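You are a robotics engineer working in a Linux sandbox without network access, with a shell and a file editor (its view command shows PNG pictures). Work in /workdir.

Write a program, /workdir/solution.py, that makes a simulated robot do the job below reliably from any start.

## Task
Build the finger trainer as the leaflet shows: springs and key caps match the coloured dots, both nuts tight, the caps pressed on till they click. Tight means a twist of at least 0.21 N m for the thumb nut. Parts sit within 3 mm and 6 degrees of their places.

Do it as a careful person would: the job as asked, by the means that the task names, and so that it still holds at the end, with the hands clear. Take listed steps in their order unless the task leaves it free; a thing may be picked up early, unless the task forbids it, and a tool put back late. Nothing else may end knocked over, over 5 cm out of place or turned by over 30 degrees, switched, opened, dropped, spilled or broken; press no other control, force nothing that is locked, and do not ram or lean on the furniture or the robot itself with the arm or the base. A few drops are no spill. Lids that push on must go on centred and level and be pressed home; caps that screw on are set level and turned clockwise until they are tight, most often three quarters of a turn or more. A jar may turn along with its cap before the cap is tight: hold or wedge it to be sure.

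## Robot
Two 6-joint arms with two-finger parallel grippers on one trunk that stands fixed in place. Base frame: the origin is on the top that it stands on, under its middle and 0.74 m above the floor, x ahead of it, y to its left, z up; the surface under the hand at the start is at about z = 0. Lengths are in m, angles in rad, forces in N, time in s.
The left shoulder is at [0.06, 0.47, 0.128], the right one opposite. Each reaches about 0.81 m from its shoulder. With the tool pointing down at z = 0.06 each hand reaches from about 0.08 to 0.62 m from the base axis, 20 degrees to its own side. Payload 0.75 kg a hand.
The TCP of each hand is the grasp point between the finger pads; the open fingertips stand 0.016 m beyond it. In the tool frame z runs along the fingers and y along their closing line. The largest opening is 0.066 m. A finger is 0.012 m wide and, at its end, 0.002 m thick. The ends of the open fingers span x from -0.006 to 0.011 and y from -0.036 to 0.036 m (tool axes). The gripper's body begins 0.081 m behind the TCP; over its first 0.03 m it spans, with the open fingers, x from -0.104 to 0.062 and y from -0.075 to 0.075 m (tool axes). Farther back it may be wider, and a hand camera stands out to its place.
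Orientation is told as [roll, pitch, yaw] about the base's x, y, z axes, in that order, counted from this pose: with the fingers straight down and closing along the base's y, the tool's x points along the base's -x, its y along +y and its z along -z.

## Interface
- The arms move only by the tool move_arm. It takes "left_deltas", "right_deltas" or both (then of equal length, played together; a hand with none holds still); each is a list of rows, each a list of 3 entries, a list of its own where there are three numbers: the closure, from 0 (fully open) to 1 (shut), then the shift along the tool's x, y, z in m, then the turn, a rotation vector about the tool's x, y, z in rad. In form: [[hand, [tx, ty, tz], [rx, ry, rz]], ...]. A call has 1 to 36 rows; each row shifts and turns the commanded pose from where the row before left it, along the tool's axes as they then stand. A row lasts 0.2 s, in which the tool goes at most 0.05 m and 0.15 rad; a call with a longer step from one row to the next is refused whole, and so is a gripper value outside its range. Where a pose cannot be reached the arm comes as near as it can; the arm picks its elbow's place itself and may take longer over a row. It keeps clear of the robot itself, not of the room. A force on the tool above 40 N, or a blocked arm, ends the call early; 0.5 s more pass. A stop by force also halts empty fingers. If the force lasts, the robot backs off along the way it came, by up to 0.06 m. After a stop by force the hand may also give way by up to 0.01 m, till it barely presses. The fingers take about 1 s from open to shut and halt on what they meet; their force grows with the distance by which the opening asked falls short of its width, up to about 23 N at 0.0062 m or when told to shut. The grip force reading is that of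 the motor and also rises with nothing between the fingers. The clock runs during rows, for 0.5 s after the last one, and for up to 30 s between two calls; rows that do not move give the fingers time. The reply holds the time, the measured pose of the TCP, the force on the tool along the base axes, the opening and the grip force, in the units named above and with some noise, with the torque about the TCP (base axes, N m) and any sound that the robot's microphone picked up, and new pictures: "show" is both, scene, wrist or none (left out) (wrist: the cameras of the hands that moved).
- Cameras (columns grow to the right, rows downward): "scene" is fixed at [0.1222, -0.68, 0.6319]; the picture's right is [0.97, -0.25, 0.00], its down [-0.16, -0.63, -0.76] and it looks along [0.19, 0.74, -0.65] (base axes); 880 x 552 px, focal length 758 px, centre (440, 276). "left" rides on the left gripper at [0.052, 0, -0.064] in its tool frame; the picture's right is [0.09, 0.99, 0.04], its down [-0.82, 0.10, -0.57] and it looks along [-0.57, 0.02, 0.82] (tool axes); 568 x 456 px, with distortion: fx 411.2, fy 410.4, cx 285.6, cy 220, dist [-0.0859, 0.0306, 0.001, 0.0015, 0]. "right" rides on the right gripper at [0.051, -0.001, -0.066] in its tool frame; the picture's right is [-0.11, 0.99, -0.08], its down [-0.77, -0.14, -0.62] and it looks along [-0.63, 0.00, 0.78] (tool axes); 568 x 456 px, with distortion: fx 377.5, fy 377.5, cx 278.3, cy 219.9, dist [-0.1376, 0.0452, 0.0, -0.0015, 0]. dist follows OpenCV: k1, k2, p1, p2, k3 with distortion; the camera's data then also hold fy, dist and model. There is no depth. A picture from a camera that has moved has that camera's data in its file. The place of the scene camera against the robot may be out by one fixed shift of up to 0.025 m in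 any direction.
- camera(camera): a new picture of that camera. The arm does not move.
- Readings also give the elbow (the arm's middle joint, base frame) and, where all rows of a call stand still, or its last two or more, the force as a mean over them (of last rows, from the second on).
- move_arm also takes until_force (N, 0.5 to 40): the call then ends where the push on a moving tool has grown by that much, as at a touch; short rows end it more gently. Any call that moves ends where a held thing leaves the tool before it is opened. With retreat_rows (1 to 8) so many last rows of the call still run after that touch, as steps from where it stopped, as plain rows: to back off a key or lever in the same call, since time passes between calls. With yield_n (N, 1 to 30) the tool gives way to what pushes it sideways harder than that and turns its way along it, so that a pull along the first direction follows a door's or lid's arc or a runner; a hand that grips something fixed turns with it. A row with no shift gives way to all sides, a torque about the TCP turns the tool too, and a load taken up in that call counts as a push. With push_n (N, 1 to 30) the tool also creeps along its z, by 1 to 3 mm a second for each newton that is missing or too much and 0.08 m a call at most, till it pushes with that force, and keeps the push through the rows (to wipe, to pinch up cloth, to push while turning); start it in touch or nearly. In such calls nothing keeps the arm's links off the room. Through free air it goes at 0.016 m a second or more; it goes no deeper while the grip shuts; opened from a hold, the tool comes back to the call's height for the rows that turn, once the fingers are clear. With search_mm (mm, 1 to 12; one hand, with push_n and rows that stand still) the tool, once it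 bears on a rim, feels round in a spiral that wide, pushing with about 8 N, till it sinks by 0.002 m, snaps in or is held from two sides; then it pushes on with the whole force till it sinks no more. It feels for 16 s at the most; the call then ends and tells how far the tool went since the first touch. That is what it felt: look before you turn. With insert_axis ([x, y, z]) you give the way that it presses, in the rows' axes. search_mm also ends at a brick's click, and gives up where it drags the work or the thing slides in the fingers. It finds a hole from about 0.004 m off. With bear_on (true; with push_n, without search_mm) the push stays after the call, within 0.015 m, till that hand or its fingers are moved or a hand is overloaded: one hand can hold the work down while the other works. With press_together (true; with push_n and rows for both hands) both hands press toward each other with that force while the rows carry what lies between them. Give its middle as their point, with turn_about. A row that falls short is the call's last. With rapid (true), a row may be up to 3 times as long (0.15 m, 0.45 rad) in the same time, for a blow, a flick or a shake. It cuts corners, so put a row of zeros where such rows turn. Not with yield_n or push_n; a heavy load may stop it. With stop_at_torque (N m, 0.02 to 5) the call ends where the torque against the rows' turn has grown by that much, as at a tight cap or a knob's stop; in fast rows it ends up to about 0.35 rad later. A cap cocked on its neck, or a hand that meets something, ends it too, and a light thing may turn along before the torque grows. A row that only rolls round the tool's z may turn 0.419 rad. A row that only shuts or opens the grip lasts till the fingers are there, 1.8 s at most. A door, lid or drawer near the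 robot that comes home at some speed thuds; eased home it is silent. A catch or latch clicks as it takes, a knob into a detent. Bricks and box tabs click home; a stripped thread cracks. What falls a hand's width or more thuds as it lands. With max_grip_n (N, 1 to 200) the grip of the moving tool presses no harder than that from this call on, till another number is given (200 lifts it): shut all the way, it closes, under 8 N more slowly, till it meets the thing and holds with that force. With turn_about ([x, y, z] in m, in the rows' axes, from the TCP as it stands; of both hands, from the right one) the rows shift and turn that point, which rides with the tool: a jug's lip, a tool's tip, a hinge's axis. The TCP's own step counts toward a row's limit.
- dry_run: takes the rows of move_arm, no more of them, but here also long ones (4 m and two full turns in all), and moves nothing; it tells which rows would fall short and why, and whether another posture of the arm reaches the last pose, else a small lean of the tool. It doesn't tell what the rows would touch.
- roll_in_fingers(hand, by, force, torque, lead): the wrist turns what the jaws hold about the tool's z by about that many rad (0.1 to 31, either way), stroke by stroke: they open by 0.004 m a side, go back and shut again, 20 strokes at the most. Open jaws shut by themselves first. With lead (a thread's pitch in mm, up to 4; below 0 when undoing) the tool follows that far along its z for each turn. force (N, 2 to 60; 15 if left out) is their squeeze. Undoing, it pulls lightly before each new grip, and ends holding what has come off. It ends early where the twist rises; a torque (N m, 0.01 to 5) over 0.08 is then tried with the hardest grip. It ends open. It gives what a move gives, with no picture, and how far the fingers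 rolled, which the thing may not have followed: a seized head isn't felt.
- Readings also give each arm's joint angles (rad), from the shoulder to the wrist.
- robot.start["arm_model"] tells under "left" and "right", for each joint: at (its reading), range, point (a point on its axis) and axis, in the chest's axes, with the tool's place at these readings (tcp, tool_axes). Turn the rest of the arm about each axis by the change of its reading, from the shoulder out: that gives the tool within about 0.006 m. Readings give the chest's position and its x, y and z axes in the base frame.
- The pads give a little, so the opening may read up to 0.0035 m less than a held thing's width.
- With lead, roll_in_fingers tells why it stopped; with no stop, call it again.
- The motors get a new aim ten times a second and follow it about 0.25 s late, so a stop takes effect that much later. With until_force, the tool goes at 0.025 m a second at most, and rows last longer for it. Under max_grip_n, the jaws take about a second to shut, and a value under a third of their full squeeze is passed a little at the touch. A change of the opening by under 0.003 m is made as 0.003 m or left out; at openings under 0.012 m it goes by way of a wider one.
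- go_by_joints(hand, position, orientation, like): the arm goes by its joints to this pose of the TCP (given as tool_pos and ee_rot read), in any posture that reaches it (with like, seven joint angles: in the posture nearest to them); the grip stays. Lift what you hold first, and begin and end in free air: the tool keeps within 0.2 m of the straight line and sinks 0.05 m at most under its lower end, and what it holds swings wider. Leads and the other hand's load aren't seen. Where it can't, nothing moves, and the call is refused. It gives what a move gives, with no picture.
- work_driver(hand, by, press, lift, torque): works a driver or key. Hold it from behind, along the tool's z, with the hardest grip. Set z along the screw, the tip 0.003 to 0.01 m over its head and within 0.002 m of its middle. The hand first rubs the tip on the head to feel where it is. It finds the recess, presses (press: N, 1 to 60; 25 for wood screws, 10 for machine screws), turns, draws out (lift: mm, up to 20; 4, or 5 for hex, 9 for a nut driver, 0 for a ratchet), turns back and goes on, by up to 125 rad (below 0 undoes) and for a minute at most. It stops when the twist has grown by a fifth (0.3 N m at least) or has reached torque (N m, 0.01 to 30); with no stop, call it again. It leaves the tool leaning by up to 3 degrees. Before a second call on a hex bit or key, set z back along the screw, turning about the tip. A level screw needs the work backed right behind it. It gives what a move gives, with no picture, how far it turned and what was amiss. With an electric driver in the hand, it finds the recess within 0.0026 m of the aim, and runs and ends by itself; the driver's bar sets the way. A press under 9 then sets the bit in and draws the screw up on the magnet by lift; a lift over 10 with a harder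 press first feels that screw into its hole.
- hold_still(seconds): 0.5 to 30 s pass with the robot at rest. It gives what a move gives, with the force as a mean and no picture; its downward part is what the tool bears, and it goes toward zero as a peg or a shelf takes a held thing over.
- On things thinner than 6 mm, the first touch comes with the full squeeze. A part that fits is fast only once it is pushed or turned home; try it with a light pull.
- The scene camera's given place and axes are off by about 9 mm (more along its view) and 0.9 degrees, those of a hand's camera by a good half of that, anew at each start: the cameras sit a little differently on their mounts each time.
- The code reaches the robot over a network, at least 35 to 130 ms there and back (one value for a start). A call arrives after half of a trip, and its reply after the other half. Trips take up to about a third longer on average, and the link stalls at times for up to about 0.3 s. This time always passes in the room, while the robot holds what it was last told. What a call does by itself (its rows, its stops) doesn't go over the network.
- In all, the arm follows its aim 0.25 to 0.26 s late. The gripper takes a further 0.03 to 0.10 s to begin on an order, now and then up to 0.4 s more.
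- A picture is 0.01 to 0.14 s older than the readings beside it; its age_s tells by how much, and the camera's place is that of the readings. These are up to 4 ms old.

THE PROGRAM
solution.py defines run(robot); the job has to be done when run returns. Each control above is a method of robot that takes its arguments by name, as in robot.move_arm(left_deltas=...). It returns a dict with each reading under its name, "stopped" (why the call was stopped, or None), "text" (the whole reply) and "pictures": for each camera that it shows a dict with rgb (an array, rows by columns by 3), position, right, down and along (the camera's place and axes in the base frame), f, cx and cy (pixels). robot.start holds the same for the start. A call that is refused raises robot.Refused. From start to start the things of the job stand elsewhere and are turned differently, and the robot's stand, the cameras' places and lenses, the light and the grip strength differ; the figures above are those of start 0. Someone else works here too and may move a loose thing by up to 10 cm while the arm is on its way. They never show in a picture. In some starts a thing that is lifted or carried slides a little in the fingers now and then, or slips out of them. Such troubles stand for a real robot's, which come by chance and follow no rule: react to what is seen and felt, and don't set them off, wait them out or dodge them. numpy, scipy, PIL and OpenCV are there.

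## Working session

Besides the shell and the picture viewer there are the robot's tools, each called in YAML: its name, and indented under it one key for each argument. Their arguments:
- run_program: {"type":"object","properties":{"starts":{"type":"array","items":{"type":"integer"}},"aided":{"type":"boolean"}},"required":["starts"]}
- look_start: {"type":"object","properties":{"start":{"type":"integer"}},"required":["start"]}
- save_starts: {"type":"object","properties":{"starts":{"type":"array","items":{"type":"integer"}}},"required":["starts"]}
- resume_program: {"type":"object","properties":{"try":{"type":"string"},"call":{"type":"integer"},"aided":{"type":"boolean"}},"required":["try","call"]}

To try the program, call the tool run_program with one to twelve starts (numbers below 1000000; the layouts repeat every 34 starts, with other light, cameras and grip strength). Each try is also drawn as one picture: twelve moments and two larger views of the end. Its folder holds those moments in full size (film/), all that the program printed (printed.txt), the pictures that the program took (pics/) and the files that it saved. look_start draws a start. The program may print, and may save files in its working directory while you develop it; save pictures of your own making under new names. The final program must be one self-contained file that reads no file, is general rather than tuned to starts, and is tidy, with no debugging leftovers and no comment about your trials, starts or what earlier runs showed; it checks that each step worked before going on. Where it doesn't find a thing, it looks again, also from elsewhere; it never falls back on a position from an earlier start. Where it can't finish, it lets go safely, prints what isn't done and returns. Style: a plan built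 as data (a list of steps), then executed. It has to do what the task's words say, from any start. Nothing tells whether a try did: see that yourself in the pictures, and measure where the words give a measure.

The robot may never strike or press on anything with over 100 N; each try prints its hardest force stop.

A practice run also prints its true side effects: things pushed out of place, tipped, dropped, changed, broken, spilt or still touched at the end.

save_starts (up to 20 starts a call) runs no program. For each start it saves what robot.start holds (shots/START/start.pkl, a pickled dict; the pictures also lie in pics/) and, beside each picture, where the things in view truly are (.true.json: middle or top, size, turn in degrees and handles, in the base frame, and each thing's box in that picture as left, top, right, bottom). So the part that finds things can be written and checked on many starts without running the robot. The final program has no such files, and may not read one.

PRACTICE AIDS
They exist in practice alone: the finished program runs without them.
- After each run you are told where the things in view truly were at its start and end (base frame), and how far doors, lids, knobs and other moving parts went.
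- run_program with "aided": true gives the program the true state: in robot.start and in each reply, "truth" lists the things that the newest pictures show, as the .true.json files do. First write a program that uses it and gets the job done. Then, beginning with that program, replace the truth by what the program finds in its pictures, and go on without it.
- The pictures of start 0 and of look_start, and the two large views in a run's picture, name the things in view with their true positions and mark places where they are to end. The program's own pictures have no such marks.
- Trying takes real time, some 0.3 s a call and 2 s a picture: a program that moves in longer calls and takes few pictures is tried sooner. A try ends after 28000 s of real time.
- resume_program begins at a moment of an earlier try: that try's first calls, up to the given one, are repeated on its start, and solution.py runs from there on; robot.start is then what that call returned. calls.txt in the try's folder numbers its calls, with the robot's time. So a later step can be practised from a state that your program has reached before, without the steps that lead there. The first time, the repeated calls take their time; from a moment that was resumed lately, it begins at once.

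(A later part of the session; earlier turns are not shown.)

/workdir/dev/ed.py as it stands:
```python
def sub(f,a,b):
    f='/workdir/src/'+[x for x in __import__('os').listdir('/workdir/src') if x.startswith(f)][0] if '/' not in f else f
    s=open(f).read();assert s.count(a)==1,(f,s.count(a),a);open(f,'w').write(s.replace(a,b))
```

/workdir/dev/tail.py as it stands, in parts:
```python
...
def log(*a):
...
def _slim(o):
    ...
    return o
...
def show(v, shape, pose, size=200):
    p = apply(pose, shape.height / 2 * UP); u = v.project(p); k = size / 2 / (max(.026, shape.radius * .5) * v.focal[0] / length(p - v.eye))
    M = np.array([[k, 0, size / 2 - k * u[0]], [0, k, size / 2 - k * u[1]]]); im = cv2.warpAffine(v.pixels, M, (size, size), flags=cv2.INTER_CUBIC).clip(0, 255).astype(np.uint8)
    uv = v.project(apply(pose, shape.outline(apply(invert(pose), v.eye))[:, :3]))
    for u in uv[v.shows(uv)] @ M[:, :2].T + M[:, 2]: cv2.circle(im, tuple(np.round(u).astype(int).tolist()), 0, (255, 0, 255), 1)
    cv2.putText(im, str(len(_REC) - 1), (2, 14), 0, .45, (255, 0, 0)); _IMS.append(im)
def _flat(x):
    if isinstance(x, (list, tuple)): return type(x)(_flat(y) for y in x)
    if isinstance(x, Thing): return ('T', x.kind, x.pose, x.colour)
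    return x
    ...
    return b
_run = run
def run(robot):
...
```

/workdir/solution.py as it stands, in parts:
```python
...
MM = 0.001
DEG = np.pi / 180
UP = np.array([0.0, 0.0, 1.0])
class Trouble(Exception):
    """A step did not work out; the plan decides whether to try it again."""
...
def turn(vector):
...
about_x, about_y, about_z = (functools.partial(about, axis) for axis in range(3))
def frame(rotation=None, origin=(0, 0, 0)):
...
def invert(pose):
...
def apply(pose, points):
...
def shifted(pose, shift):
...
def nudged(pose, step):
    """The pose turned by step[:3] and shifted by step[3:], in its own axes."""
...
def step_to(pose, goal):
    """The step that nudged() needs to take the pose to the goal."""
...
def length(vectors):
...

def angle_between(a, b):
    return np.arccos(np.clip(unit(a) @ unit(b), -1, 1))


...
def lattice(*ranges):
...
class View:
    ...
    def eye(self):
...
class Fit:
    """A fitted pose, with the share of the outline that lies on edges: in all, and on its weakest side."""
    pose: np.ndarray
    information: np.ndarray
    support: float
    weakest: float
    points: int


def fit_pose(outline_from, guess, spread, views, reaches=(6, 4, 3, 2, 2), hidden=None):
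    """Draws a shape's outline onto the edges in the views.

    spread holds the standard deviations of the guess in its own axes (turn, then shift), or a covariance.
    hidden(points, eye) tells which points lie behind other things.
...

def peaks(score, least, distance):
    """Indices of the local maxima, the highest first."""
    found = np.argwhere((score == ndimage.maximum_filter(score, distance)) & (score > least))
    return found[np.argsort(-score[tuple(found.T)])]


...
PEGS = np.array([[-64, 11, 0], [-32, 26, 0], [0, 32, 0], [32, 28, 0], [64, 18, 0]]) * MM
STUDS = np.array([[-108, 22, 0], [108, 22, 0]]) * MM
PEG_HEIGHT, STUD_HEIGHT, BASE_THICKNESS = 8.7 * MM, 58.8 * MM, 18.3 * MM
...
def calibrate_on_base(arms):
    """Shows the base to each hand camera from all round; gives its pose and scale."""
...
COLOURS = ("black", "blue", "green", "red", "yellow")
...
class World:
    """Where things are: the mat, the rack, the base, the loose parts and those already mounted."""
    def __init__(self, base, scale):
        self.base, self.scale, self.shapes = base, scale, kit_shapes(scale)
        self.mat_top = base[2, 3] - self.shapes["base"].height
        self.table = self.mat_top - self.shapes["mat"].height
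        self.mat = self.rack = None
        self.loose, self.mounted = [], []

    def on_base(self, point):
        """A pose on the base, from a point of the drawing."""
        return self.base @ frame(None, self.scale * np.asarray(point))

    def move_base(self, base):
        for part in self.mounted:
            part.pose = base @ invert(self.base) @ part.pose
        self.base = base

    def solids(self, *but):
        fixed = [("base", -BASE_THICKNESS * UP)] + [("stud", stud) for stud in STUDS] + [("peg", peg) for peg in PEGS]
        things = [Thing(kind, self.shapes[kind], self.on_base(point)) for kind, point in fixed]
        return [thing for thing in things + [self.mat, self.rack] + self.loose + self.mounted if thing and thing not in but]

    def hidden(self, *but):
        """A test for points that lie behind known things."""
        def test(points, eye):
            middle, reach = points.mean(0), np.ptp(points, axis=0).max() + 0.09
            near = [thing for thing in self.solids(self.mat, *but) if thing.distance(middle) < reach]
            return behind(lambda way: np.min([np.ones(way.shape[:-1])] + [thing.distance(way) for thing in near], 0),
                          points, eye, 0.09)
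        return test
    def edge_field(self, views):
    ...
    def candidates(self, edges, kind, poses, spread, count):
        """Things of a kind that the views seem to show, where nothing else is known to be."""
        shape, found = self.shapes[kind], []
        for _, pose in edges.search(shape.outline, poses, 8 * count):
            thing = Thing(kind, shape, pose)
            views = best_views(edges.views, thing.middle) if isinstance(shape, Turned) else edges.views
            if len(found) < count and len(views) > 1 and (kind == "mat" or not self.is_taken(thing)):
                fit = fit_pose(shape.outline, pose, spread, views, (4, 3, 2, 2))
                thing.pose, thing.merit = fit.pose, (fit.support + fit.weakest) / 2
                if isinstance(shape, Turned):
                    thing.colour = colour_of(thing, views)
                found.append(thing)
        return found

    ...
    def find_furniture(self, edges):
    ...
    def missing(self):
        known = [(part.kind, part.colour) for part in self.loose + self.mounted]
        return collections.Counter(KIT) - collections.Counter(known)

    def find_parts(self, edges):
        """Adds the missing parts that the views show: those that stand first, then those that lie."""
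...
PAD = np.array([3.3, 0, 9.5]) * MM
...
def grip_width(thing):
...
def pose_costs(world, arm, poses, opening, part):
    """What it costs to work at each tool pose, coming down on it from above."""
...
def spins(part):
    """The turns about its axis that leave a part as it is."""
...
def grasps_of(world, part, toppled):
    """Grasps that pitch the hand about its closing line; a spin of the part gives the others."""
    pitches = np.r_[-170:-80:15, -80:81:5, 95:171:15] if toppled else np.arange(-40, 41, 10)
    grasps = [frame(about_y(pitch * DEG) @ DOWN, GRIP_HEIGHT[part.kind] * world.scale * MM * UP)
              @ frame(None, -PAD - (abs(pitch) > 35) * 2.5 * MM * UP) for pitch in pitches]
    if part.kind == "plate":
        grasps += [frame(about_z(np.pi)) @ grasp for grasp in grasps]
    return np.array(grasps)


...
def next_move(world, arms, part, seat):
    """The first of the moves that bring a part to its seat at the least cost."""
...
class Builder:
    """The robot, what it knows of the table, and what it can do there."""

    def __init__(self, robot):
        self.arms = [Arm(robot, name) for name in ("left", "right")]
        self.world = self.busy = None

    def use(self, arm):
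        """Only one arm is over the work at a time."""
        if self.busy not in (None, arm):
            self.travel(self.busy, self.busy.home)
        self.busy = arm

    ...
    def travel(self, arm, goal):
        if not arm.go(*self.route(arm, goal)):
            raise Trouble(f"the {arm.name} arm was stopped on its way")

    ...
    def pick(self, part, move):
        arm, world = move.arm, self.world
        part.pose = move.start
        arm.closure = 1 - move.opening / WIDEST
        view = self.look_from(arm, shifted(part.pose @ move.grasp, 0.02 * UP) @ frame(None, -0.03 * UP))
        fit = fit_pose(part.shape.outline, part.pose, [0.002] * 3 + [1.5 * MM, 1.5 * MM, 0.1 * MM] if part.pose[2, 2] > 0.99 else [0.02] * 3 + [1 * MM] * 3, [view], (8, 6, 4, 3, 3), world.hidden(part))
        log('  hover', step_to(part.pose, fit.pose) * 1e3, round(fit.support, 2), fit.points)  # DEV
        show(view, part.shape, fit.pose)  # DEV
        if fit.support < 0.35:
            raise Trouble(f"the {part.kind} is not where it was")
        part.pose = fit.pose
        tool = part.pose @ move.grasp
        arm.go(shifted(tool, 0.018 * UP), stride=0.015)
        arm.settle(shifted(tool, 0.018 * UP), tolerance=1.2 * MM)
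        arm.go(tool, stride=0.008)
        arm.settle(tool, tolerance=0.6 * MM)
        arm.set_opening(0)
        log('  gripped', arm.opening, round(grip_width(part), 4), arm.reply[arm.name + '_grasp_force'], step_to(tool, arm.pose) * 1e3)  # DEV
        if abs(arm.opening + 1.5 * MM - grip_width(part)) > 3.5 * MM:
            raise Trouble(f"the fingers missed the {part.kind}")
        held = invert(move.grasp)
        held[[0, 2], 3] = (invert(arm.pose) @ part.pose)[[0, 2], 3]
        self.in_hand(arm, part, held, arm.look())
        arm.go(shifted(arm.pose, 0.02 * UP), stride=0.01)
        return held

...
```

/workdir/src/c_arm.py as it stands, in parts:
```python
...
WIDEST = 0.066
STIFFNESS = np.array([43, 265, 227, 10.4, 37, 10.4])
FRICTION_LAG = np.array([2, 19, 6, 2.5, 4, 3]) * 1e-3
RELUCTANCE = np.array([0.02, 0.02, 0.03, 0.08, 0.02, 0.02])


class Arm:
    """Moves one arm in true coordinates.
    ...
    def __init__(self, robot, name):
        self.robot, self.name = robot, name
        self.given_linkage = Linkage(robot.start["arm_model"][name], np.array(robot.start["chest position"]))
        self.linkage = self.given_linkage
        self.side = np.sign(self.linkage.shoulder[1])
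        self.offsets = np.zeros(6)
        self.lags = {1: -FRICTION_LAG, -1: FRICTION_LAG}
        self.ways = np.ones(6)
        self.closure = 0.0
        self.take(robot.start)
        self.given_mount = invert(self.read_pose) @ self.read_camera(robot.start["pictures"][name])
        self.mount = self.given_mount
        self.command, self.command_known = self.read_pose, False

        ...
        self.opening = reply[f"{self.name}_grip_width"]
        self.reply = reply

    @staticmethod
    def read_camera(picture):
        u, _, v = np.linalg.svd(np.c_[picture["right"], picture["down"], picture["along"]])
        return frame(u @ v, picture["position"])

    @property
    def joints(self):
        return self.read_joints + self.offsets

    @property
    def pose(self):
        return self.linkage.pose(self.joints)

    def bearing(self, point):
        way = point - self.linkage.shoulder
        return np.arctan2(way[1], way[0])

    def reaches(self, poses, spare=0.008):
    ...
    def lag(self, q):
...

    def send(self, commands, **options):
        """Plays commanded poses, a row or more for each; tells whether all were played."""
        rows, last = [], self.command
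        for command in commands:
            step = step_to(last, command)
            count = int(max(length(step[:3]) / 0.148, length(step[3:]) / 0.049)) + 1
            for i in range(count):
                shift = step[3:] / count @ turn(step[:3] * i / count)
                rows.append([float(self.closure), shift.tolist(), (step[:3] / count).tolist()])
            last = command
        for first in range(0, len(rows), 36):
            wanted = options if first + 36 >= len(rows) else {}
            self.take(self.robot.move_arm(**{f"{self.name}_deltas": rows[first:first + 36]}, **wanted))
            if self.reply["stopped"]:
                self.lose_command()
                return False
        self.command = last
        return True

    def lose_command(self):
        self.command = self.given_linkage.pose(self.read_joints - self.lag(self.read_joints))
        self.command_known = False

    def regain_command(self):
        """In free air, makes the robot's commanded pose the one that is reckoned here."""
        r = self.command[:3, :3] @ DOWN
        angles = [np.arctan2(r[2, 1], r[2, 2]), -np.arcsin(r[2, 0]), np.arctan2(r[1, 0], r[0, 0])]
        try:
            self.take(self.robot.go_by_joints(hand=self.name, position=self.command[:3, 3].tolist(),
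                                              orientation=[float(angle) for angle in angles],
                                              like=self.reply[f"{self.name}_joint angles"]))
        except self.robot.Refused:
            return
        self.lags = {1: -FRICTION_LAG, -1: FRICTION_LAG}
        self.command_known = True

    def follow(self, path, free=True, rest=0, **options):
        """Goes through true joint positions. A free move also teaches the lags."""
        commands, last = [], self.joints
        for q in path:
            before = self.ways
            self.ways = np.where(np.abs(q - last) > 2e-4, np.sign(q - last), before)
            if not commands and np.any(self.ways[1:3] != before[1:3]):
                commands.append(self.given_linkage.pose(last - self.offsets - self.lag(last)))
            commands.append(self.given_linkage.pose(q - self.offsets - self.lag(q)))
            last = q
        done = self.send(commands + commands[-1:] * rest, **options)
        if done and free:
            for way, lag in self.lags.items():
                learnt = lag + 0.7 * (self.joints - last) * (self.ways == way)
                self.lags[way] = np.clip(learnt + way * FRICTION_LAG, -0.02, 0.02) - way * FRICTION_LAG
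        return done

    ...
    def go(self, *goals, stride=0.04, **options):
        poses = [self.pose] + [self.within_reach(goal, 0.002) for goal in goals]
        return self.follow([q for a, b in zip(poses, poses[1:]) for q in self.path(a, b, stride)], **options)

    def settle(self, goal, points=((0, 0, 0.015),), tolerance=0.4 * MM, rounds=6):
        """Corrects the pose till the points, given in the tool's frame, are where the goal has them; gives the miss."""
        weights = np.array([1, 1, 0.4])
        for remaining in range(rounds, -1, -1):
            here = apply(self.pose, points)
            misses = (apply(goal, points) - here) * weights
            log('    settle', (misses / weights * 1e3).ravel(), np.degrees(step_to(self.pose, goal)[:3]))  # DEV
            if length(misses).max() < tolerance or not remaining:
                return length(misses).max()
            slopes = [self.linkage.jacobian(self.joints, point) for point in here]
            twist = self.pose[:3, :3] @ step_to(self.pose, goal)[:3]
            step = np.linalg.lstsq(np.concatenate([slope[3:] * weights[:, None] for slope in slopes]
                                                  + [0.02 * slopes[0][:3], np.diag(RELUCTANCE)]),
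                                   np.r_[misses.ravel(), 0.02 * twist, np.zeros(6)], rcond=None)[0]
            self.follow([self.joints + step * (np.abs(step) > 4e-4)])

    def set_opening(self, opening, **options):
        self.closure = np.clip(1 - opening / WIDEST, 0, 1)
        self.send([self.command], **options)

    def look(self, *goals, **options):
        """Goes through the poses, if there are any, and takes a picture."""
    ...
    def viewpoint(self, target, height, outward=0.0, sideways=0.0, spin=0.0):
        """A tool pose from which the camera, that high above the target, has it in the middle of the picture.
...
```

View /workdir/view/a.png

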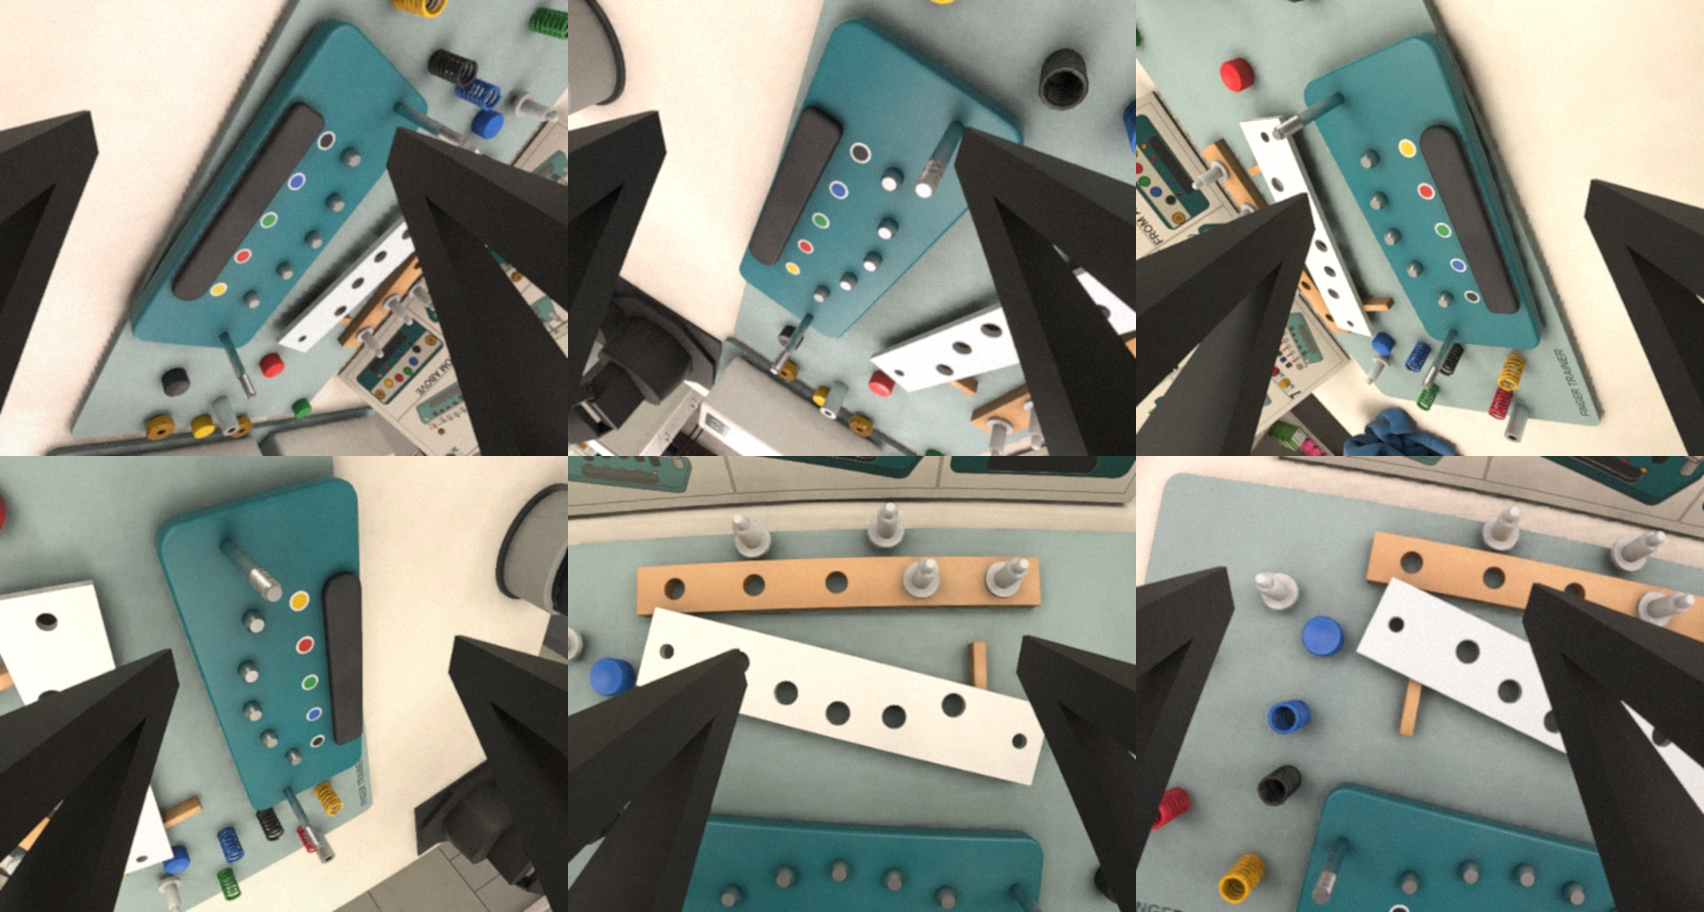

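```bash
cd /workdir/dev && cat > e1.py <<'E'
from ed import sub
s=open('/workdir/src/c_arm.py').read()
a=s.index('    def settle(');b=s.index('    def set_opening')
s=s[:a]+'''    def sink(self, goal, point, depth, slack=0.0):
        """One short step down, steering a point of the tool to stay over the place where the goal has it."""
        here = apply(self.pose, point)
        axes = about_z(self.bearing(here))
        radial, across, _ = beyond((apply(goal, point) - here) @ axes, slack)
        lead = np.sign(across) * (self.command - self.read_pose)[:3, 3] @ axes[:, 1]
        across += np.sign(beyond(across, 0.35 * MM)) * max(SWING_PLAY - lead, 0)
        twist = beyond(self.pose[:3, :3] @ step_to(self.pose, goal)[:3], np.array([0.006, 0.006, 0.001]) + 5 * slack)
        pivot = apply(self.aim, point)
        change = frame(turn(twist * (0.3, 0.3, 0.8)), pivot + axes @ (0.7 * radial, 0.8 * across, -depth))
        return self.send([self.command_for(self.linkage.joints(change @ shifted(self.aim, -pivot)))])

    def height_over(self, goal, point):
        return apply(self.pose, point)[2] - apply(goal, point)[2]

    @property
    def push(self):
        return self.reply[f"{self.name}_ft_force"][2]

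    def lower(self, goal, point, height, step=2.2 * MM, slack=0.0, limit=np.inf):
        """Sinks to a height over the goal, or till the push reads more than the limit; gives the hardest push."""
        hardest = -np.inf
        for _ in range(int((self.height_over(goal, point) - height) / step) + 8):
            rest = self.height_over(goal, point) - height
            if rest < 0.6 * MM or hardest > limit:
                break
            if not self.sink(goal, point, min(step, max(rest, 1.2 * MM)), slack):
                raise Trouble(f"the {self.name} arm was stopped on its way down")
            hardest = max(hardest, self.push)
            log('    sink', (apply(self.pose, point) - apply(goal, point)) @ about_z(self.bearing(goal[:3, 3])) * 1e3, (step_to(goal, self.pose)[:3] * 1e3).round(), self.push)  # DEV
        return hardest

'''+s[b:]
open('/workdir/src/c_arm.py','w').write(s)
sub('c','''RELUCTANCE = np.array([0.02, 0.02, 0.03, 0.08, 0.02, 0.02])
''','''SWING_PLAY = 1.1 * MM
''')
sub('c','''STIFFNESS = np.array([43, 265, 227, 10.4, 37, 10.4])
''','')
sub('c','''    def send(self, commands''','''    def command_for(self, q):
        return self.given_linkage.pose(q - self.offsets - self.lag(q))

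    @property
    def aim(self):
        """The pose that the present command stands for."""
        return self.linkage.pose(self.given_linkage.joints(self.command) + self.offsets + self.lag(self.joints))

    def send(self, commands''')
sub('c','''        self.command = self.given_linkage.pose(self.read_joints - self.lag(self.read_joints))
        self.command_known = False''','''        self.command, self.command_known = self.command_for(self.joints), False''')
sub('c','''        self.lags = {1: -FRICTION_LAG, -1: FRICTION_LAG}
        self.command_known = True''','''        self.command_known = True''')
sub('c','commands, last = [], self.joints','commands, last = [], self.linkage.joints(self.aim)')
sub('c','commands.append(self.given_linkage.pose(last - self.offsets - self.lag(last)))','commands.append(self.command_for(last))')
sub('c','commands.append(self.given_linkage.pose(q - self.offsets - self.lag(q)))','commands.append(self.command_for(q))')
sub('c','lag + 0.7 * (self.joints','lag + 0.25 * (self.joints')
sub('c','poses = [self.pose] + [self.within','poses = [self.aim] + [self.within')
sub('a','''def angle_between(''','''def beyond(values, slack):
    return values - np.clip(values, -slack, slack)


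def angle_between(''')
sub('b','''def peaks(''','''def best_fit(outline_from, guesses, spread, views, hidden=None):
    """The best fit from many guesses, of which the first is the likeliest."""
    rough = [fit_pose(outline_from, guess, spread, views, (7, 5, 3)) for guess in guesses]
    best = int(np.argmax([fit.merit + 0.04 * (fit is rough[0]) for fit in rough]))
    return fit_pose(outline_from, guesses[best], spread, views, (7, 5, 3, 3), hidden)


def peaks(''')
sub('b','''    points: int

''','''    points: int

    @property
    def merit(self):
        return (self.support + self.weakest) / 2

''')
sub('f','fit.pose, (fit.support + fit.weakest) / 2','fit.pose, fit.merit')
sub('f','self.loose, self.mounted = [], []','self.loose, self.mounted = [], {}')
sub('f','for part in self.mounted:\n','for part in self.mounted.values():\n')
sub('f','''        return [thing for thing in things + [self.mat, self.rack] + self.loose + self.mounted if thing and thing not in but]''','''        return [thing for thing in things + [self.mat, self.rack] + self.parts if thing and thing not in but]''')
sub('f','for part in self.loose + self.mounted]','for part in self.parts]')
sub('f','''    def on_base(''','''    @property
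    def parts(self):
        return self.loose + list(self.mounted.values())

    def on_base(''')
sub('f','''                          points, eye, 0.09)''','''                          points, eye, 0.13)''')
sub('f','np.ptp(points, axis=0).max() + 0.09','np.ptp(points, axis=0).max() + 0.13')
sub('g','''              @ frame(None, -PAD - (abs(pitch) > 35) * 2.5 * MM * UP) for pitch in pitches]''','''              @ frame(None, -pad - (abs(pitch) > 35) * 2.5 * MM * UP) for pitch in pitches]''')
sub('g','''    grasps = [frame(about_y(pitch''','''    pad = PAD * UP if part.kind == "nut" else PAD
    grasps = [frame(about_y(pitch''')
E
python e1.py
cat > ../src/h_skills.py <<'E'
# ------------------------------------------------------------------ skills

SURVEY = np.array([(x, y * side) for side in (-1, 1) for row, y in enumerate((0.31, 0.18, 0.05))
                   for x in (0.24, 0.33, 0.42, 0.50)[::(-1) ** row]])
SURVEY_HEIGHT, TRAVEL_HEIGHT = 0.26, 0.165
TOUCH = 3.0


@dataclass(eq=False)
class Seat:
    """Where a part belongs in the drawing, and how far above that it meets what it slips onto."""
    kind: str
    colour: str
    point: np.ndarray
    entry: float


@dataclass
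class Load:
    """A part in a hand, with its pose in the tool's frame."""
    arm: Arm
    part: Thing
    held: np.ndarray

    @property
    def foot(self):
        return self.held[:3, 3]


def variations(pose, *steps):
    """The pose first, then the pose nudged by each combination of steps; a step is an axis of six and its values."""
    moves = [[value * np.eye(6)[axis] for value in sorted(values, key=abs)] for axis, values in steps]
    return [nudged(pose, np.sum(combination, 0)) for combination in itertools.product(*moves)]


class Builder:
    """The robot, what it knows of the table, and what it can do there."""

    def __init__(self, robot):
        self.arms = [Arm(robot, name) for name in ("left", "right")]
        self.world = self.busy = self.load = None

    def use(self, arm):
        """Only one arm is over the work at a time."""
        if self.busy not in (None, arm):
            self.travel(self.busy, self.busy.home)
        self.busy = arm

    def route(self, arm, goal):
        height = self.world.table + TRAVEL_HEIGHT
        if not arm.command_known:
            arm.go(shifted(arm.pose, max(height - arm.pose[2, 3], 0) * UP), free=False)
            arm.regain_command()
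        low = [pose for pose in (arm.pose, goal) if pose[2, 3] < height - 5 * MM]
        return [shifted(pose, (height - pose[2, 3]) * UP) for pose in low] + [goal]

    def travel(self, arm, goal):
        if not arm.go(*self.route(arm, goal)):
            raise Trouble(f"the {arm.name} arm was stopped on its way")

    def look_from(self, arm, pose):
        self.use(arm)
        return arm.look(*self.route(arm, pose))

    def look_down(self, x, y):
        arm = self.arms[int(y < 0)]
        camera = frame(about_z(0.1 * arm.side - np.pi / 2) @ about_x(np.pi), (x, y, self.world.table + SURVEY_HEIGHT))
        arm.closure = 0
        return self.look_from(arm, camera @ invert(arm.mount))

    def calibrate(self):
        for arm in self.arms:
            arm.regain_command()
        self.arms[1].go(self.arms[1].home)
        self.world = World(*calibrate_on_base(self.arms))

    def survey(self, spots=SURVEY):
        edges = self.world.edge_field([self.look_down(x, y) for x, y in spots])
        if not self.world.mat:
            self.world.find_furniture(edges)
        self.world.find_parts(edges)
        log('SURVEY', len(spots), 'missing', dict(self.world.missing()))  # DEV

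    def lose(self, part):
        self.world.loose.remove(part)
        self.load = None

    def sight_base(self, view):
        """Takes the base's place from the view, if that shows it."""
        world = self.world
        fit = fit_pose(functools.partial(base_outline, world.scale), world.base, [0.002, 0.002, 0.01, 1.5 * MM, 1.5 * MM, 0.5 * MM],
                       [view], (8, 6, 4, 3, 2), world.hidden())
        log('  base', step_to(world.base, fit.pose) * 1e3, round(fit.support, 2), fit.points)  # DEV
        if fit.support > 0.55 and fit.points > 40:
            world.move_base(nudged(world.base, step_to(world.base, fit.pose) * (0, 0, 1, 1, 1, 0)))

    def pick(self, part, move):
        arm, world = move.arm, self.world
        arm.closure = 1 - move.opening / WIDEST
        view = self.look_from(arm, shifted(move.start @ move.grasp, 0.02 * UP) @ frame(None, -0.03 * UP))
        spread = [0.002] * 3 + [1.5 * MM, 1.5 * MM, 0.1 * MM] if move.start[2, 2] > 0.99 else [0.02] * 3 + [1 * MM] * 3
        fit = fit_pose(part.shape.outline, move.start, spread, [view], (8, 6, 4, 3, 3), world.hidden(part))
        log('  hover', step_to(move.start, fit.pose) * 1e3, round(fit.support, 2), round(fit.weakest, 2), fit.points)  # DEV
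        show(view, part.shape, fit.pose)  # DEV
        if fit.support < 0.35:
            self.lose(part)
            raise Trouble(f"the {part.kind} is not where it was")
        part.pose = fit.pose
        tool = part.pose @ move.grasp
        arm.go(shifted(tool, 0.025 * UP), shifted(tool, 0.014 * UP), stride=0.015)
        arm.lower(tool, PAD, 0, 2.6 * MM)
        arm.set_opening(0)
        log('  gripped', arm.opening, round(grip_width(part), 4), arm.reply[arm.name + '_grasp_force'], step_to(tool, arm.pose) * 1e3)  # DEV
        if abs(arm.opening + 1.2 * MM - grip_width(part)) > 3 * MM:
            arm.set_opening(move.opening)
            self.lose(part)
            raise Trouble(f"the fingers missed the {part.kind}")
        held = invert(move.grasp)
        held[[0, 2], 3] = (invert(arm.pose) @ part.pose)[[0, 2], 3]
        self.load = Load(arm, part, held)
        arm.go(shifted(arm.pose, 0.02 * UP), stride=0.01)

    def sight_load(self, view):
        """Sees how the part sits between the fingers, where it may have slid."""
        arm, part, held = self.load.arm, self.load.part, self.load.held
        if arm.opening < grip_width(part) - 5 * MM:
            self.lose(part)
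            raise Trouble(f"the {part.kind} slipped out of the fingers")
        tool = view.pose @ invert(arm.mount)
        pads = tool @ frame(None, PAD)
        slides = variations(pads, (1, np.arange(-2, 3) * 0.13), (3, np.arange(-1, 2) * 2.5 * MM), (5, np.arange(-1, 3) * 2.5 * MM))
        fit = best_fit(part.shape.outline, [slid @ shifted(held, -PAD) for slid in slides],
                       [0.01, 0.03, 0.01, 1 * MM, 1 * MM, 0.6 * MM], [view])
        log('  in hand', step_to(tool @ held, fit.pose) * 1e3, round(fit.support, 2), round(fit.weakest, 2), fit.points, arm.opening)  # DEV
        show(view, part.shape, fit.pose)  # DEV
        part.pose, self.load.held = fit.pose, invert(tool) @ fit.pose

    def place(self, target_now, entry):
        """Lowers the load till it rests at its target. Where it lands on a rim, it is lifted and aimed a little aside."""
        world, load, arm = self.world, self.load, self.load.arm
        turns = spins(load.part)
        spin = turns[pose_costs(world, arm, target_now() @ turns @ invert(load.held), grip_width(load.part) + 7 * MM, load.part).argmin()]
        offsets = lattice(np.arange(-14, 15), np.arange(-14, 15), [0])[:, :, 0] * 0.25 * MM
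        odds = (1 + (length(offsets) / MM) ** 2) ** -2
        for attempt in range(10):
            hover = shifted(target_now() @ spin @ invert(load.held), (entry + 0.035) * UP)
            view = arm.look(hover) if attempt else self.look_from(arm, hover)
            self.sight_load(view)
            if entry and load.part.kind != "plate":
                self.sight_base(view)
            tool = target_now() @ spin @ invert(load.held)
            goal = shifted(tool, offsets.reshape(-1, 3)[ndimage.gaussian_filter(odds, 2).argmax()])
            arm.go(shifted(goal, (entry + 0.016) * UP), stride=0.012)
            limit = arm.lower(goal, load.foot, entry + 3 * MM) + TOUCH
            if arm.lower(goal, load.foot, entry - 4 * MM, 1.8 * MM, limit=limit) < limit:
                if arm.lower(goal, load.foot, 4 * MM, 4 * MM, 0.8 * MM, limit + 3) < limit + 3:
                    arm.lower(goal, load.foot, -4 * MM, 1.8 * MM, 0.8 * MM, limit)
            miss = apply(arm.pose, load.foot) - apply(tool, load.foot)
            log('  landed', miss * 1e3, round(limit, 1), arm.push)  # DEV
            if miss[2] < 2.5 * MM:
                return tool
            odds *= 1 - 0.8 * np.exp(-(length(offsets[..., :2] - miss[:2]) / MM) ** 4)
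        raise Trouble(f"the {load.part.kind} does not go into its place")

    def let_go(self):
        arm, part = self.load.arm, self.load.part
        part.pose = arm.pose @ self.load.held
        arm.set_opening(grip_width(part) + 7 * MM)
        self.load = None
        arm.go(shifted(arm.pose, 0.03 * UP), stride=0.012, free=False)
        return part

    def confirm(self, part, target):
        arm = self.busy
        part.pose = target
        arm.closure = 0
        view = self.look_from(arm, arm.viewpoint(part.middle, 0.16, 35 * DEG))
        fit = fit_pose(part.shape.outline, target, [0.02] * 3 + [1 * MM] * 3, [view], (6, 4, 3, 2), self.world.hidden(part))
        log('  placed', step_to(target, fit.pose) * 1e3, round(fit.support, 2), round(fit.weakest, 2), fit.points)  # DEV
        show(view, part.shape, fit.pose)  # DEV
        if fit.support < 0.35:
            self.lose(part)
            raise Trouble(f"the {part.kind} did not stay where it was put")

    def find(self, seat):
        world = self.world
        for spots in (None, SURVEY):
            if spots is not None:
                self.survey(spots)
            if parts := [part for part in world.loose if (part.kind, part.colour) == (seat.kind, seat.colour)]:
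                return min(parts, key=lambda part: length(part.middle - world.on_base(seat.point)[:3, 3]))
        raise Trouble(f"no {seat.kind} is to be seen")

    def fetch(self, seat):
        world = self.world
        part, target = self.find(seat), world.on_base(seat.point)
        for _ in range(4):
            move = next_move(world, self.arms, part, target)
            log('MOVE', seat.kind, seat.colour, move.arm.name, part.middle * 1e3, 'tilt', round(np.degrees(angle_between(part.pose[:3, 2], UP))), 'pitch', round(np.degrees(np.arctan2(-move.grasp[0, 2], -move.grasp[2, 2]))), 'cost', round(move.cost, 1), '' if move.target is target else move.target[:3, 3])  # DEV
            self.pick(part, move)
            if move.target is target:
                return
            self.place(lambda: move.target, 0)
            self.confirm(self.let_go(), move.target)
        raise Trouble(f"no hand gets the {part.kind} to its place")

    def mount(self, seat):
        world = self.world
        self.fetch(seat)
        self.place(lambda: world.on_base(seat.point), seat.entry * world.scale)
        part = self.let_go()
        self.confirm(part, world.on_base(seat.point))
        world.loose.remove(part)
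        world.mounted[seat] = part


E
cat > ../src/z_main.py <<'E'
def run(robot):
    b = Builder(robot)
    b.calibrate()
    b.survey()
    checkpoint(b)
    seats = ([Seat("spring", c, p, PEG_HEIGHT) for c, p in zip(COLOURS, PEGS)] + [Seat("plunger", "plain", p + 0.0208 * UP, 0.0092) for p in PEGS]
             + [Seat("spacer", "plain", p, STUD_HEIGHT) for p in STUDS] + [Seat("plate", "plain", np.array([0, 0.022, 0.035]), 0.0238)])
    for seat in seats:
        for _ in range(3):
            try:
                b.mount(seat)
                break
            except Trouble as e:
                log('TROUBLE', e)
                if b.load: return
    b.travel(b.busy, b.busy.home)
    checkpoint(b)
E
python - <<'E'
s=open('/workdir/dev/tail.py').read()
a=s.index('def _flat(');b=s.index('_run = run')
s=s[:a]+'''_CLASSES = ('Builder', 'Arm', 'Linkage', 'World', 'Thing', 'Turned', 'Slab', 'Seat', 'Load')
def _flat(x, memo):
    if type(x).__name__ in _CLASSES:
        if id(x) not in memo:
            memo[id(x)] = None; memo[id(x)] = (type(x).__name__, {k: _flat(_slim(v) if k == 'reply' else v, memo) for k, v in vars(x).items() if k not in ('robot', 'rejected')})
        return ('@', id(x))
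    if isinstance(x, (list, tuple, set)): return type(x)(_flat(y, memo) for y in x)
    if type(x) is dict: return {_flat(k, memo): _flat(v, memo) for k, v in x.items()}
    return None if isinstance(x, View) else x
def checkpoint(b):
    memo = {}; _pk.dump((_flat(b, memo), memo), open('ck%d.pkl' % (len(_REC) - 1), 'wb')); log('CHECKPOINT')
def restore(robot, blob):
    import base64, zlib
    root, memo = _pk.loads(zlib.decompress(base64.b64decode(blob)))
    made = {k: object.__new__(globals()[v[0]]) for k, v in memo.items()}
    def un(x):
        if isinstance(x, tuple) and len(x) == 2 and isinstance(x[0], str) and x[0] == '@': return made[x[1]]
        if isinstance(x, (list, tuple, set)): return type(x)(un(y) for y in x)
        return {un(k): un(v) for k, v in x.items()} if type(x) is dict else x
    for k, v in memo.items(): vars(made[k]).update(un(v[1]))
    b = un(root)
    for a in b.arms: a.robot = robot; a.reply['pictures'] = {}
    return b
'''+s[b:]
s=s.replace('_IMS.append(im)','_IMS.append((len(_REC) - 1, im))')
open('/workdir/dev/tail.py','w').write(s)
E
cat > ../build.sh <<'E'
#!/bin/bash
# usage: build.sh [final | MAIN.py [CHECKPOINT.pkl]]   (a checkpoint becomes BLOB for restore(robot, BLOB))
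cd /workdir
if [ "$1" = final ]; then cat src/*.py | grep -v '# DEV$' > solution.py
else cat src/[a-y]_*.py ${1:-src/z_main.py} dev/tail.py > solution.py; fi
[ -n "$2" ] && python -c "import base64,zlib;print('BLOB =',base64.b64encode(zlib.compress(open('$2','rb').read())))" >> solution.py
python -m py_compile solution.py && wc -l solution.py
E
cd ..; ./build.sh
```

```text
1445 solution.py
```

run_program:
  starts: [2,10,4,12,13,15]

```text
start 2: the program ran to its end; ended at 704 s after 502 calls; force stops 0; side effects: none; picture: runs/014_start2/film.png
truly, at the start (base frame, m): trainer base middle [0.274, -0.023, 0.046], turned -99.0 degrees; black spring middle [0.346, 0.124, 0.022], turned 95.0 degrees; plunger middle [0.464, 0.138, 0.028], turned -75.0 degrees; blue spring middle [0.388, 0.122, 0.022], turned 38.0 degrees; plunger middle [0.514, 0.005, 0.028], turned 100.0 degrees; green spring middle [0.423, 0.195, 0.022], turned 177.0 degrees; plunger middle [0.511, -0.079, 0.028], turned -28.0 degrees; red spring middle [0.322, 0.197, 0.022], turned -4.0 degrees; plunger middle [0.477, -0.096, 0.031], turned -167.0 degrees; yellow spring middle [0.284, 0.143, 0.022], turned 82.0 degrees; plunger middle [0.473, -0.148, 0.031], turned 59.0 degrees; guide plate middle [0.411, -0.041, 0.022], turned 70.0 degrees; spacer middle [0.315, 0.228, 0.024], turned 147.0 degrees; spacer middle [0.339, -0.265, 0.024], turned 119.0 degrees; black key cap middle [0.265, -0.212, 0.013], turned -130.0 degrees; blue key cap middle [0.439, 0.108, 0.013], turned -41.0 degrees
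truly, at the end (base frame, m): trainer base middle [0.275, -0.023, 0.046], turned -99.0 degrees; black spring middle [0.296, 0.04, 0.04], turned -15.0 degrees; plunger middle [0.297, 0.04, 0.069], turned -175.0 degrees; blue spring middle [0.307, 0.005, 0.04], turned 8.0 degrees; plunger middle [0.282, -0.092, 0.069], turned 162.0 degrees; green spring middle [0.308, -0.029, 0.04], turned 147.0 degrees; plunger middle [0.298, -0.06, 0.069], turned 43.0 degrees; red spring middle [0.298, -0.061, 0.04], turned 138.0 degrees; plunger middle [0.307, 0.006, 0.069], turned -77.0 degrees; yellow spring middle [0.282, -0.092, 0.04], turned 83.0 degrees; plunger middle [0.308, -0.028, 0.069], turned 140.0 degrees; guide plate middle [0.298, -0.027, 0.064], turned -99.0 degrees; spacer middle [0.315, 0.083, 0.043], turned -115.0 degrees; spacer middle [0.279, -0.137, 0.043], turned 150.0 degrees; black key cap middle [0.265, -0.212, 0.013], turned -130.0 degrees; blue key cap middle [0.438, 0.108, 0.013], turned -41.0 degrees

start 10: the program ran to its end; ended at 795 s after 574 calls; force stops 0; side effects: none; picture: runs/014_start10/film.png
truly, at the start (base frame, m): trainer base middle [0.285, -0.051, 0.042], turned -84.0 degrees; black spring middle [0.334, 0.174, 0.017], turned -145.0 degrees; plunger middle [0.445, 0.218, 0.024], turned -131.0 degrees; blue spring middle [0.236, 0.144, 0.017], turned 90.0 degrees; plunger middle [0.502, 0.014, 0.024], turned -48.0 degrees; green spring middle [0.326, -0.294, 0.017], turned 148.0 degrees; plunger middle [0.521, -0.135, 0.024], turned 72.0 degrees; red spring middle [0.279, 0.211, 0.017], turned 140.0 degrees; plunger middle [0.515, -0.025, 0.024], turned 154.0 degrees; yellow spring middle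 [0.318, 0.203, 0.017], turned -10.0 degrees; plunger middle [0.499, -0.181, 0.024], turned -32.0 degrees; guide plate middle [0.407, -0.033, 0.017], turned -86.0 degrees; spacer middle [0.271, 0.125, 0.02], turned 153.0 degrees; spacer middle [0.369, 0.159, 0.02], turned -46.0 degrees; black key cap middle [0.388, -0.22, 0.009], turned 36.0 degrees; blue key cap middle [0.341, -0.202, 0.009], turned -54.0 degrees
truly, at the end (base frame, m): trainer base middle [0.285, -0.051, 0.042], turned -84.0 degrees; black spring middle [0.289, 0.017, 0.036], turned 161.0 degrees; plunger middle [0.311, -0.116, 0.065], turned 143.0 degrees; blue spring middle [0.308, -0.015, 0.036], turned 54.0 degrees; plunger middle [0.289, 0.017, 0.065], turned 8.0 degrees; green spring middle [0.318, -0.047, 0.036], turned -57.0 degrees; plunger middle [0.318, -0.047, 0.065], turned 168.0 degrees; red spring middle [0.317, -0.081, 0.036], turned -23.0 degrees; plunger middle [0.308, -0.014, 0.065], turned -98.0 degrees; yellow spring middle [0.311, -0.116, 0.036], turned -166.0 degrees; plunger middle [0.318, -0.081, 0.065], turned 34.0 degrees; guide plate middle [0.308, -0.048, 0.06], turned -83.0 degrees; spacer middle [0.295, 0.064, 0.039], turned 128.0 degrees; spacer middle [0.321, -0.161, 0.039], turned 22.0 degrees; black key cap middle [0.388, -0.22, 0.009], turned 36.0 degrees; blue key cap middle [0.341, -0.202, 0.009], turned -54.0 degrees

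start 4: the program ran to its end; ended at 698 s after 556 calls; force stops 0; side effects: ft plunger2 is still touched; picture: runs/014_start4/film.png
truly, at the start (base frame, m): trainer base middle [0.278, 0.011, 0.048], turned -89.0 degrees; black spring middle [0.372, -0.234, 0.025], turned 46.0 degrees; blue spring middle [0.288, 0.261, 0.025], turned -125.0 degrees; plunger middle [0.466, 0.066, 0.034], turned 136.0 degrees; green spring middle [0.352, 0.28, 0.025], turned 92.0 degrees; plunger middle [0.502, -0.006, 0.031], turned 74.0 degrees; red spring middle [0.357, 0.212, 0.025], turned -84.0 degrees; plunger middle [0.502, -0.044, 0.031], turned -135.0 degrees; yellow spring middle [0.249, 0.253, 0.025], turned -14.0 degrees; plunger middle [0.532, -0.104, 0.015], turned -134.0 degrees; guide plate middle [0.401, 0.012, 0.025], turned 105.0 degrees; spacer middle [0.332, 0.161, 0.027], turned -50.0 degrees; spacer middle [0.265, 0.153, 0.027], turned 145.0 degrees; black key cap middle [0.442, -0.222, 0.016], turned 71.0 degrees; blue key cap middle [0.252, -0.212, 0.016], turned -71.0 degrees; green key cap middle [0.49, -0.203, 0.016], turned -145.0 degrees
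truly, at the end (base frame, m): trainer base middle [0.278, 0.011, 0.048], turned -89.0 degrees; black spring middle [0.288, 0.076, 0.043], turned -177.0 degrees; plunger middle [0.479, 0.236, 0.031], turned -7.0 degrees; plunger middle [0.289, 0.077, 0.071], turned 97.0 degrees; green spring middle [0.31, 0.012, 0.043], turned -78.0 degrees; plunger middle [0.305, 0.043, 0.071], turned 156.0 degrees; plunger middle [0.502, -0.044, 0.031], turned -135.0 degrees; plunger middle [0.532, -0.104, 0.015], turned -134.0 degrees; guide plate middle [0.398, 0.012, 0.025], turned 104.0 degrees; spacer middle [0.332, 0.161, 0.027], turned -50.0 degrees; spacer middle [0.265, 0.153, 0.027], turned 145.0 degrees; black key cap middle [0.441, -0.221, 0.016], turned 71.0 degrees; blue key cap middle [0.252, -0.212, 0.016], turned -71.0 degrees; green key cap middle [0.489, -0.202, 0.016], turned -145.0 degrees; red key cap middle [0.328, -0.167, 0.016], turned -39.0 degrees; yellow key cap middle [0.385, -0.182, 0.016], turned -124.0 degrees

start 12: the program ran to its end; ended at 740 s after 564 calls; force stops 0; side effects: none; picture: runs/014_start12/film.png
truly, at the start (base frame, m): trainer base middle [0.269, 0.055, 0.048], turned -82.0 degrees; black spring middle [0.25, 0.322, 0.022], turned 86.0 degrees; plunger middle [0.489, 0.139, 0.029], turned 27.0 degrees; blue spring middle [0.219, 0.306, 0.022], turned -18.0 degrees; plunger middle [0.459, 0.098, 0.032], turned -153.0 degrees; green spring middle [0.33, 0.311, 0.022], turned 55.0 degrees; plunger middle [0.497, -0.013, 0.029], turned -76.0 degrees; red spring middle [0.336, -0.223, 0.022], turned 8.0 degrees; plunger middle [0.488, 0.076, 0.029], turned 153.0 degrees; yellow spring middle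 [0.314, 0.254, 0.022], turned -65.0 degrees; plunger middle [0.46, -0.063, 0.032], turned 83.0 degrees; guide plate middle [0.381, 0.042, 0.022], turned 92.0 degrees; spacer middle [0.371, 0.273, 0.025], turned -170.0 degrees; spacer middle [0.277, 0.295, 0.025], turned 112.0 degrees; black key cap middle [0.291, -0.234, 0.014], turned 146.0 degrees; blue key cap middle [0.402, -0.194, 0.014], turned 91.0 degrees
truly, at the end (base frame, m): trainer base middle [0.269, 0.055, 0.048], turned -82.0 degrees; black spring middle [0.271, 0.124, 0.042], turned -165.0 degrees; plunger middle [0.298, -0.012, 0.071], turned -75.0 degrees; blue spring middle [0.292, 0.092, 0.042], turned -29.0 degrees; plunger middle [0.271, 0.125, 0.071], turned -175.0 degrees; green spring middle [0.302, 0.059, 0.042], turned 54.0 degrees; plunger middle [0.304, 0.025, 0.071], turned -17.0 degrees; red spring middle [0.304, 0.025, 0.042], turned 177.0 degrees; plunger middle [0.292, 0.093, 0.071], turned 91.0 degrees; yellow spring middle [0.298, -0.012, 0.042], turned -87.0 degrees; plunger middle [0.302, 0.06, 0.071], turned 122.0 degrees; guide plate middle [0.292, 0.058, 0.066], turned -82.0 degrees; spacer middle [0.309, -0.058, 0.044], turned 177.0 degrees; spacer middle [0.276, 0.173, 0.044], turned -53.0 degrees; black key cap middle [0.291, -0.234, 0.014], turned 146.0 degrees; blue key cap middle [0.4, -0.194, 0.014], turned 91.0 degrees

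start 13: the program ran to its end; ended at 864 s after 636 calls; force stops 0; side effects: none; picture: runs/014_start13/film.png
truly, at the start (base frame, m): trainer base middle [0.245, 0.036, 0.041], turned 80.0 degrees; black spring middle [0.295, 0.252, 0.017], turned 9.0 degrees; plunger middle [0.417, 0.232, 0.024], turned 59.0 degrees; blue spring middle [0.349, 0.242, 0.017], turned -16.0 degrees; plunger middle [0.458, 0.105, 0.027], turned 96.0 degrees; green spring middle [0.36, 0.288, 0.017], turned -130.0 degrees; plunger middle [0.497, -0.009, 0.024], turned 5.0 degrees; red spring middle [0.248, 0.299, 0.017], turned -36.0 degrees; plunger middle [0.493, 0.029, 0.024], turned 30.0 degrees; yellow spring middle [0.369, -0.182, 0.017], turned 93.0 degrees; plunger middle [0.484, -0.086, 0.024], turned 166.0 degrees; guide plate middle [0.395, 0.051, 0.017], turned -93.0 degrees; spacer middle [0.217, 0.277, 0.02], turned -77.0 degrees; spacer middle [0.29, 0.298, 0.02], turned -168.0 degrees; black key cap middle [0.317, -0.221, 0.009], turned 154.0 degrees; blue key cap middle [0.234, -0.147, 0.009], turned 155.0 degrees
truly, at the end (base frame, m): trainer base middle [0.245, 0.036, 0.041], turned 80.0 degrees; plunger middle [0.214, 0.042, 0.064], turned -2.0 degrees; plunger middle [0.214, 0.008, 0.064], turned 35.0 degrees; plunger middle [0.24, 0.103, 0.064], turned 45.0 degrees; plunger middle [0.224, 0.073, 0.064], turned -50.0 degrees; plunger middle [0.223, -0.027, 0.064], turned -107.0 degrees; guide plate middle [0.222, 0.039, 0.059], turned 79.0 degrees; black key cap middle [0.318, -0.221, 0.009], turned 154.0 degrees; blue key cap middle [0.234, -0.147, 0.009], turned 155.0 degrees; green key cap middle [0.44, -0.209, 0.009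], turned 29.0 degrees; red key cap middle [0.403, -0.149, 0.009], turned -154.0 degrees; yellow key cap middle [0.509, -0.17, 0.009], turned 114.0 degrees; thumb nut middle [0.478, 0.296, 0.009], turned -54.0 degrees; thumb nut middle [0.333, -0.108, 0.009], turned -55.0 degrees; yellow plug middle [0.264, -0.45, 0.008], turned 101.0 degrees; green plug middle [0.302, -0.407, 0.008], turned -117.0 degrees

start 15: the program ran to its end; ended at 674 s after 478 calls; force stops 0; side effects: none; picture: runs/014_start15/film.png
truly, at the start (base frame, m): trainer base middle [0.242, -0.034, 0.043], turned -87.0 degrees; black spring middle [0.323, 0.167, 0.018], turned 147.0 degrees; plunger middle [0.436, 0.084, 0.028], turned 171.0 degrees; blue spring middle [0.243, 0.229, 0.018], turned -46.0 degrees; plunger middle [0.439, 0.03, 0.028], turned -55.0 degrees; green spring middle [0.292, 0.222, 0.018], turned -87.0 degrees; plunger middle [0.442, -0.023, 0.028], turned -104.0 degrees; red spring middle [0.307, 0.09, 0.018], turned -115.0 degrees; plunger middle [0.445, -0.077, 0.028], turned 37.0 degrees; yellow spring middle [0.198, 0.204, 0.018], turned 22.0 degrees; plunger middle [0.48, -0.122, 0.025], turned -109.0 degrees; guide plate middle [0.365, -0.03, 0.018], turned 94.0 degrees; spacer middle [0.341, 0.238, 0.021], turned -151.0 degrees; spacer middle [0.327, -0.274, 0.021], turned 156.0 degrees; black key cap middle [0.225, -0.311, 0.01], turned 138.0 degrees; blue key cap middle [0.343, -0.211, 0.01], turned 50.0 degrees
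truly, at the end (base frame, m): trainer base middle [0.242, -0.034, 0.043], turned -87.0 degrees; black spring middle [0.25, 0.034, 0.038], turned 100.0 degrees; plunger middle [0.265, -0.103, 0.067], turned 115.0 degrees; blue spring middle [0.268, 0.001, 0.038], turned 157.0 degrees; plunger middle [0.25, 0.034, 0.067], turned -82.0 degrees; green spring middle [0.276, -0.033, 0.038], turned 125.0 degrees; plunger middle [0.268, 0.002, 0.067], turned -40.0 degrees; red spring middle [0.274, -0.066, 0.038], turned -31.0 degrees; plunger middle [0.276, -0.033, 0.067], turned 120.0 degrees; yellow spring middle [0.265, -0.103, 0.038], turned 136.0 degrees; plunger middle [0.275, -0.067, 0.067], turned -47.0 degrees; guide plate middle [0.266, -0.033, 0.062], turned -87.0 degrees; spacer middle [0.259, 0.083, 0.04], turned -48.0 degrees; spacer middle [0.273, -0.149, 0.04], turned 115.0 degrees; black key cap middle [0.225, -0.311, 0.01], turned 138.0 degrees; blue key cap middle [0.343, -0.211, 0.01], turned 50.0 degrees
```

```bash
cd /workdir; for r in runs/014_*; do echo $r; grep "TROUBLE\|SOUND\|STOP\|REFUS\|SURVEY\|CHECK\|Error\|cpu" $r/log.txt | cut -c1-200; grep -c MOVE $r/log.txt; grep landed $r/log.txt | awk -F'[][]' '{split($4,a," "); printf "%s ", a[3]} END {print ""}'; done
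```

```text
runs/014_start10
[48 133] SURVEY 24 missing {}
[48 133] CHECKPOINT
[574 795] CHECKPOINT
[574 795] cpu 42.364455743
13
-3.32 1.54 0.7 -0.55 2.26 1.86 -1.38 -0.19 -0.19 8.16 0.53 0.01 42.93 42.88 42.94 0.03 0.04 
runs/014_start12
[48 130] SURVEY 24 missing {}
[48 130] CHECKPOINT
[564 740] CHECKPOINT
[564 740] cpu 41.110292743
13
-0.95 -0.37 0.28 0.24 -4.32 0.3 1.58 -0.1 -0.59 -0.42 42.84 43.39 43.62 -0.25 -0.45 6.18 -0.16 
runs/014_start13
[48 128] SURVEY 24 missing {}
[48 128] CHECKPOINT
[574 750] TROUBLE the plate is not where it was
[600 807] SURVEY 24 missing {}
[636 864] CHECKPOINT
[636 864] cpu 49.245605249
14
2.04 -0.36 -1.1 3.74 4.02 4.15 4.64 4.73 4.91 0.66 5.63 -0.56 -0.24 -1.1 -1.04 0.09 -0.63 -2.47 1.75 0.15 
runs/014_start15
[48 128] SURVEY 24 missing {}
[48 128] CHECKPOINT
[478 674] CHECKPOINT
[478 674] cpu 40.81584635
13
0.32 -0.73 -0.73 1.92 0.74 0.07 0.12 -0.15 -0.35 -0.12 0.06 -0.04 -0.21 
runs/014_start2
[48 130] SURVEY 24 missing {}
[48 130] CHECKPOINT
[502 704] CHECKPOINT
[502 704] cpu 39.711969834
13
0.43 0.59 -0.75 0.19 -1.13 0.15 0.11 -0.97 0.01 -0.08 -0.17 -0.3 6.31 0.13 
runs/014_start4
[48 130] SURVEY 24 missing {}
[48 130] CHECKPOINT
[556 698] TROUBLE the plunger does not go into its place
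[556 698] cpu 51.535492437
7
4.15 2.73 2.66 2.42 -0.43 0.69 -0.25 1.17 -0.43 2.89 2.68 3.21 3.51 3.08 2.8 2.92 2.76 2.59 3.03 
```

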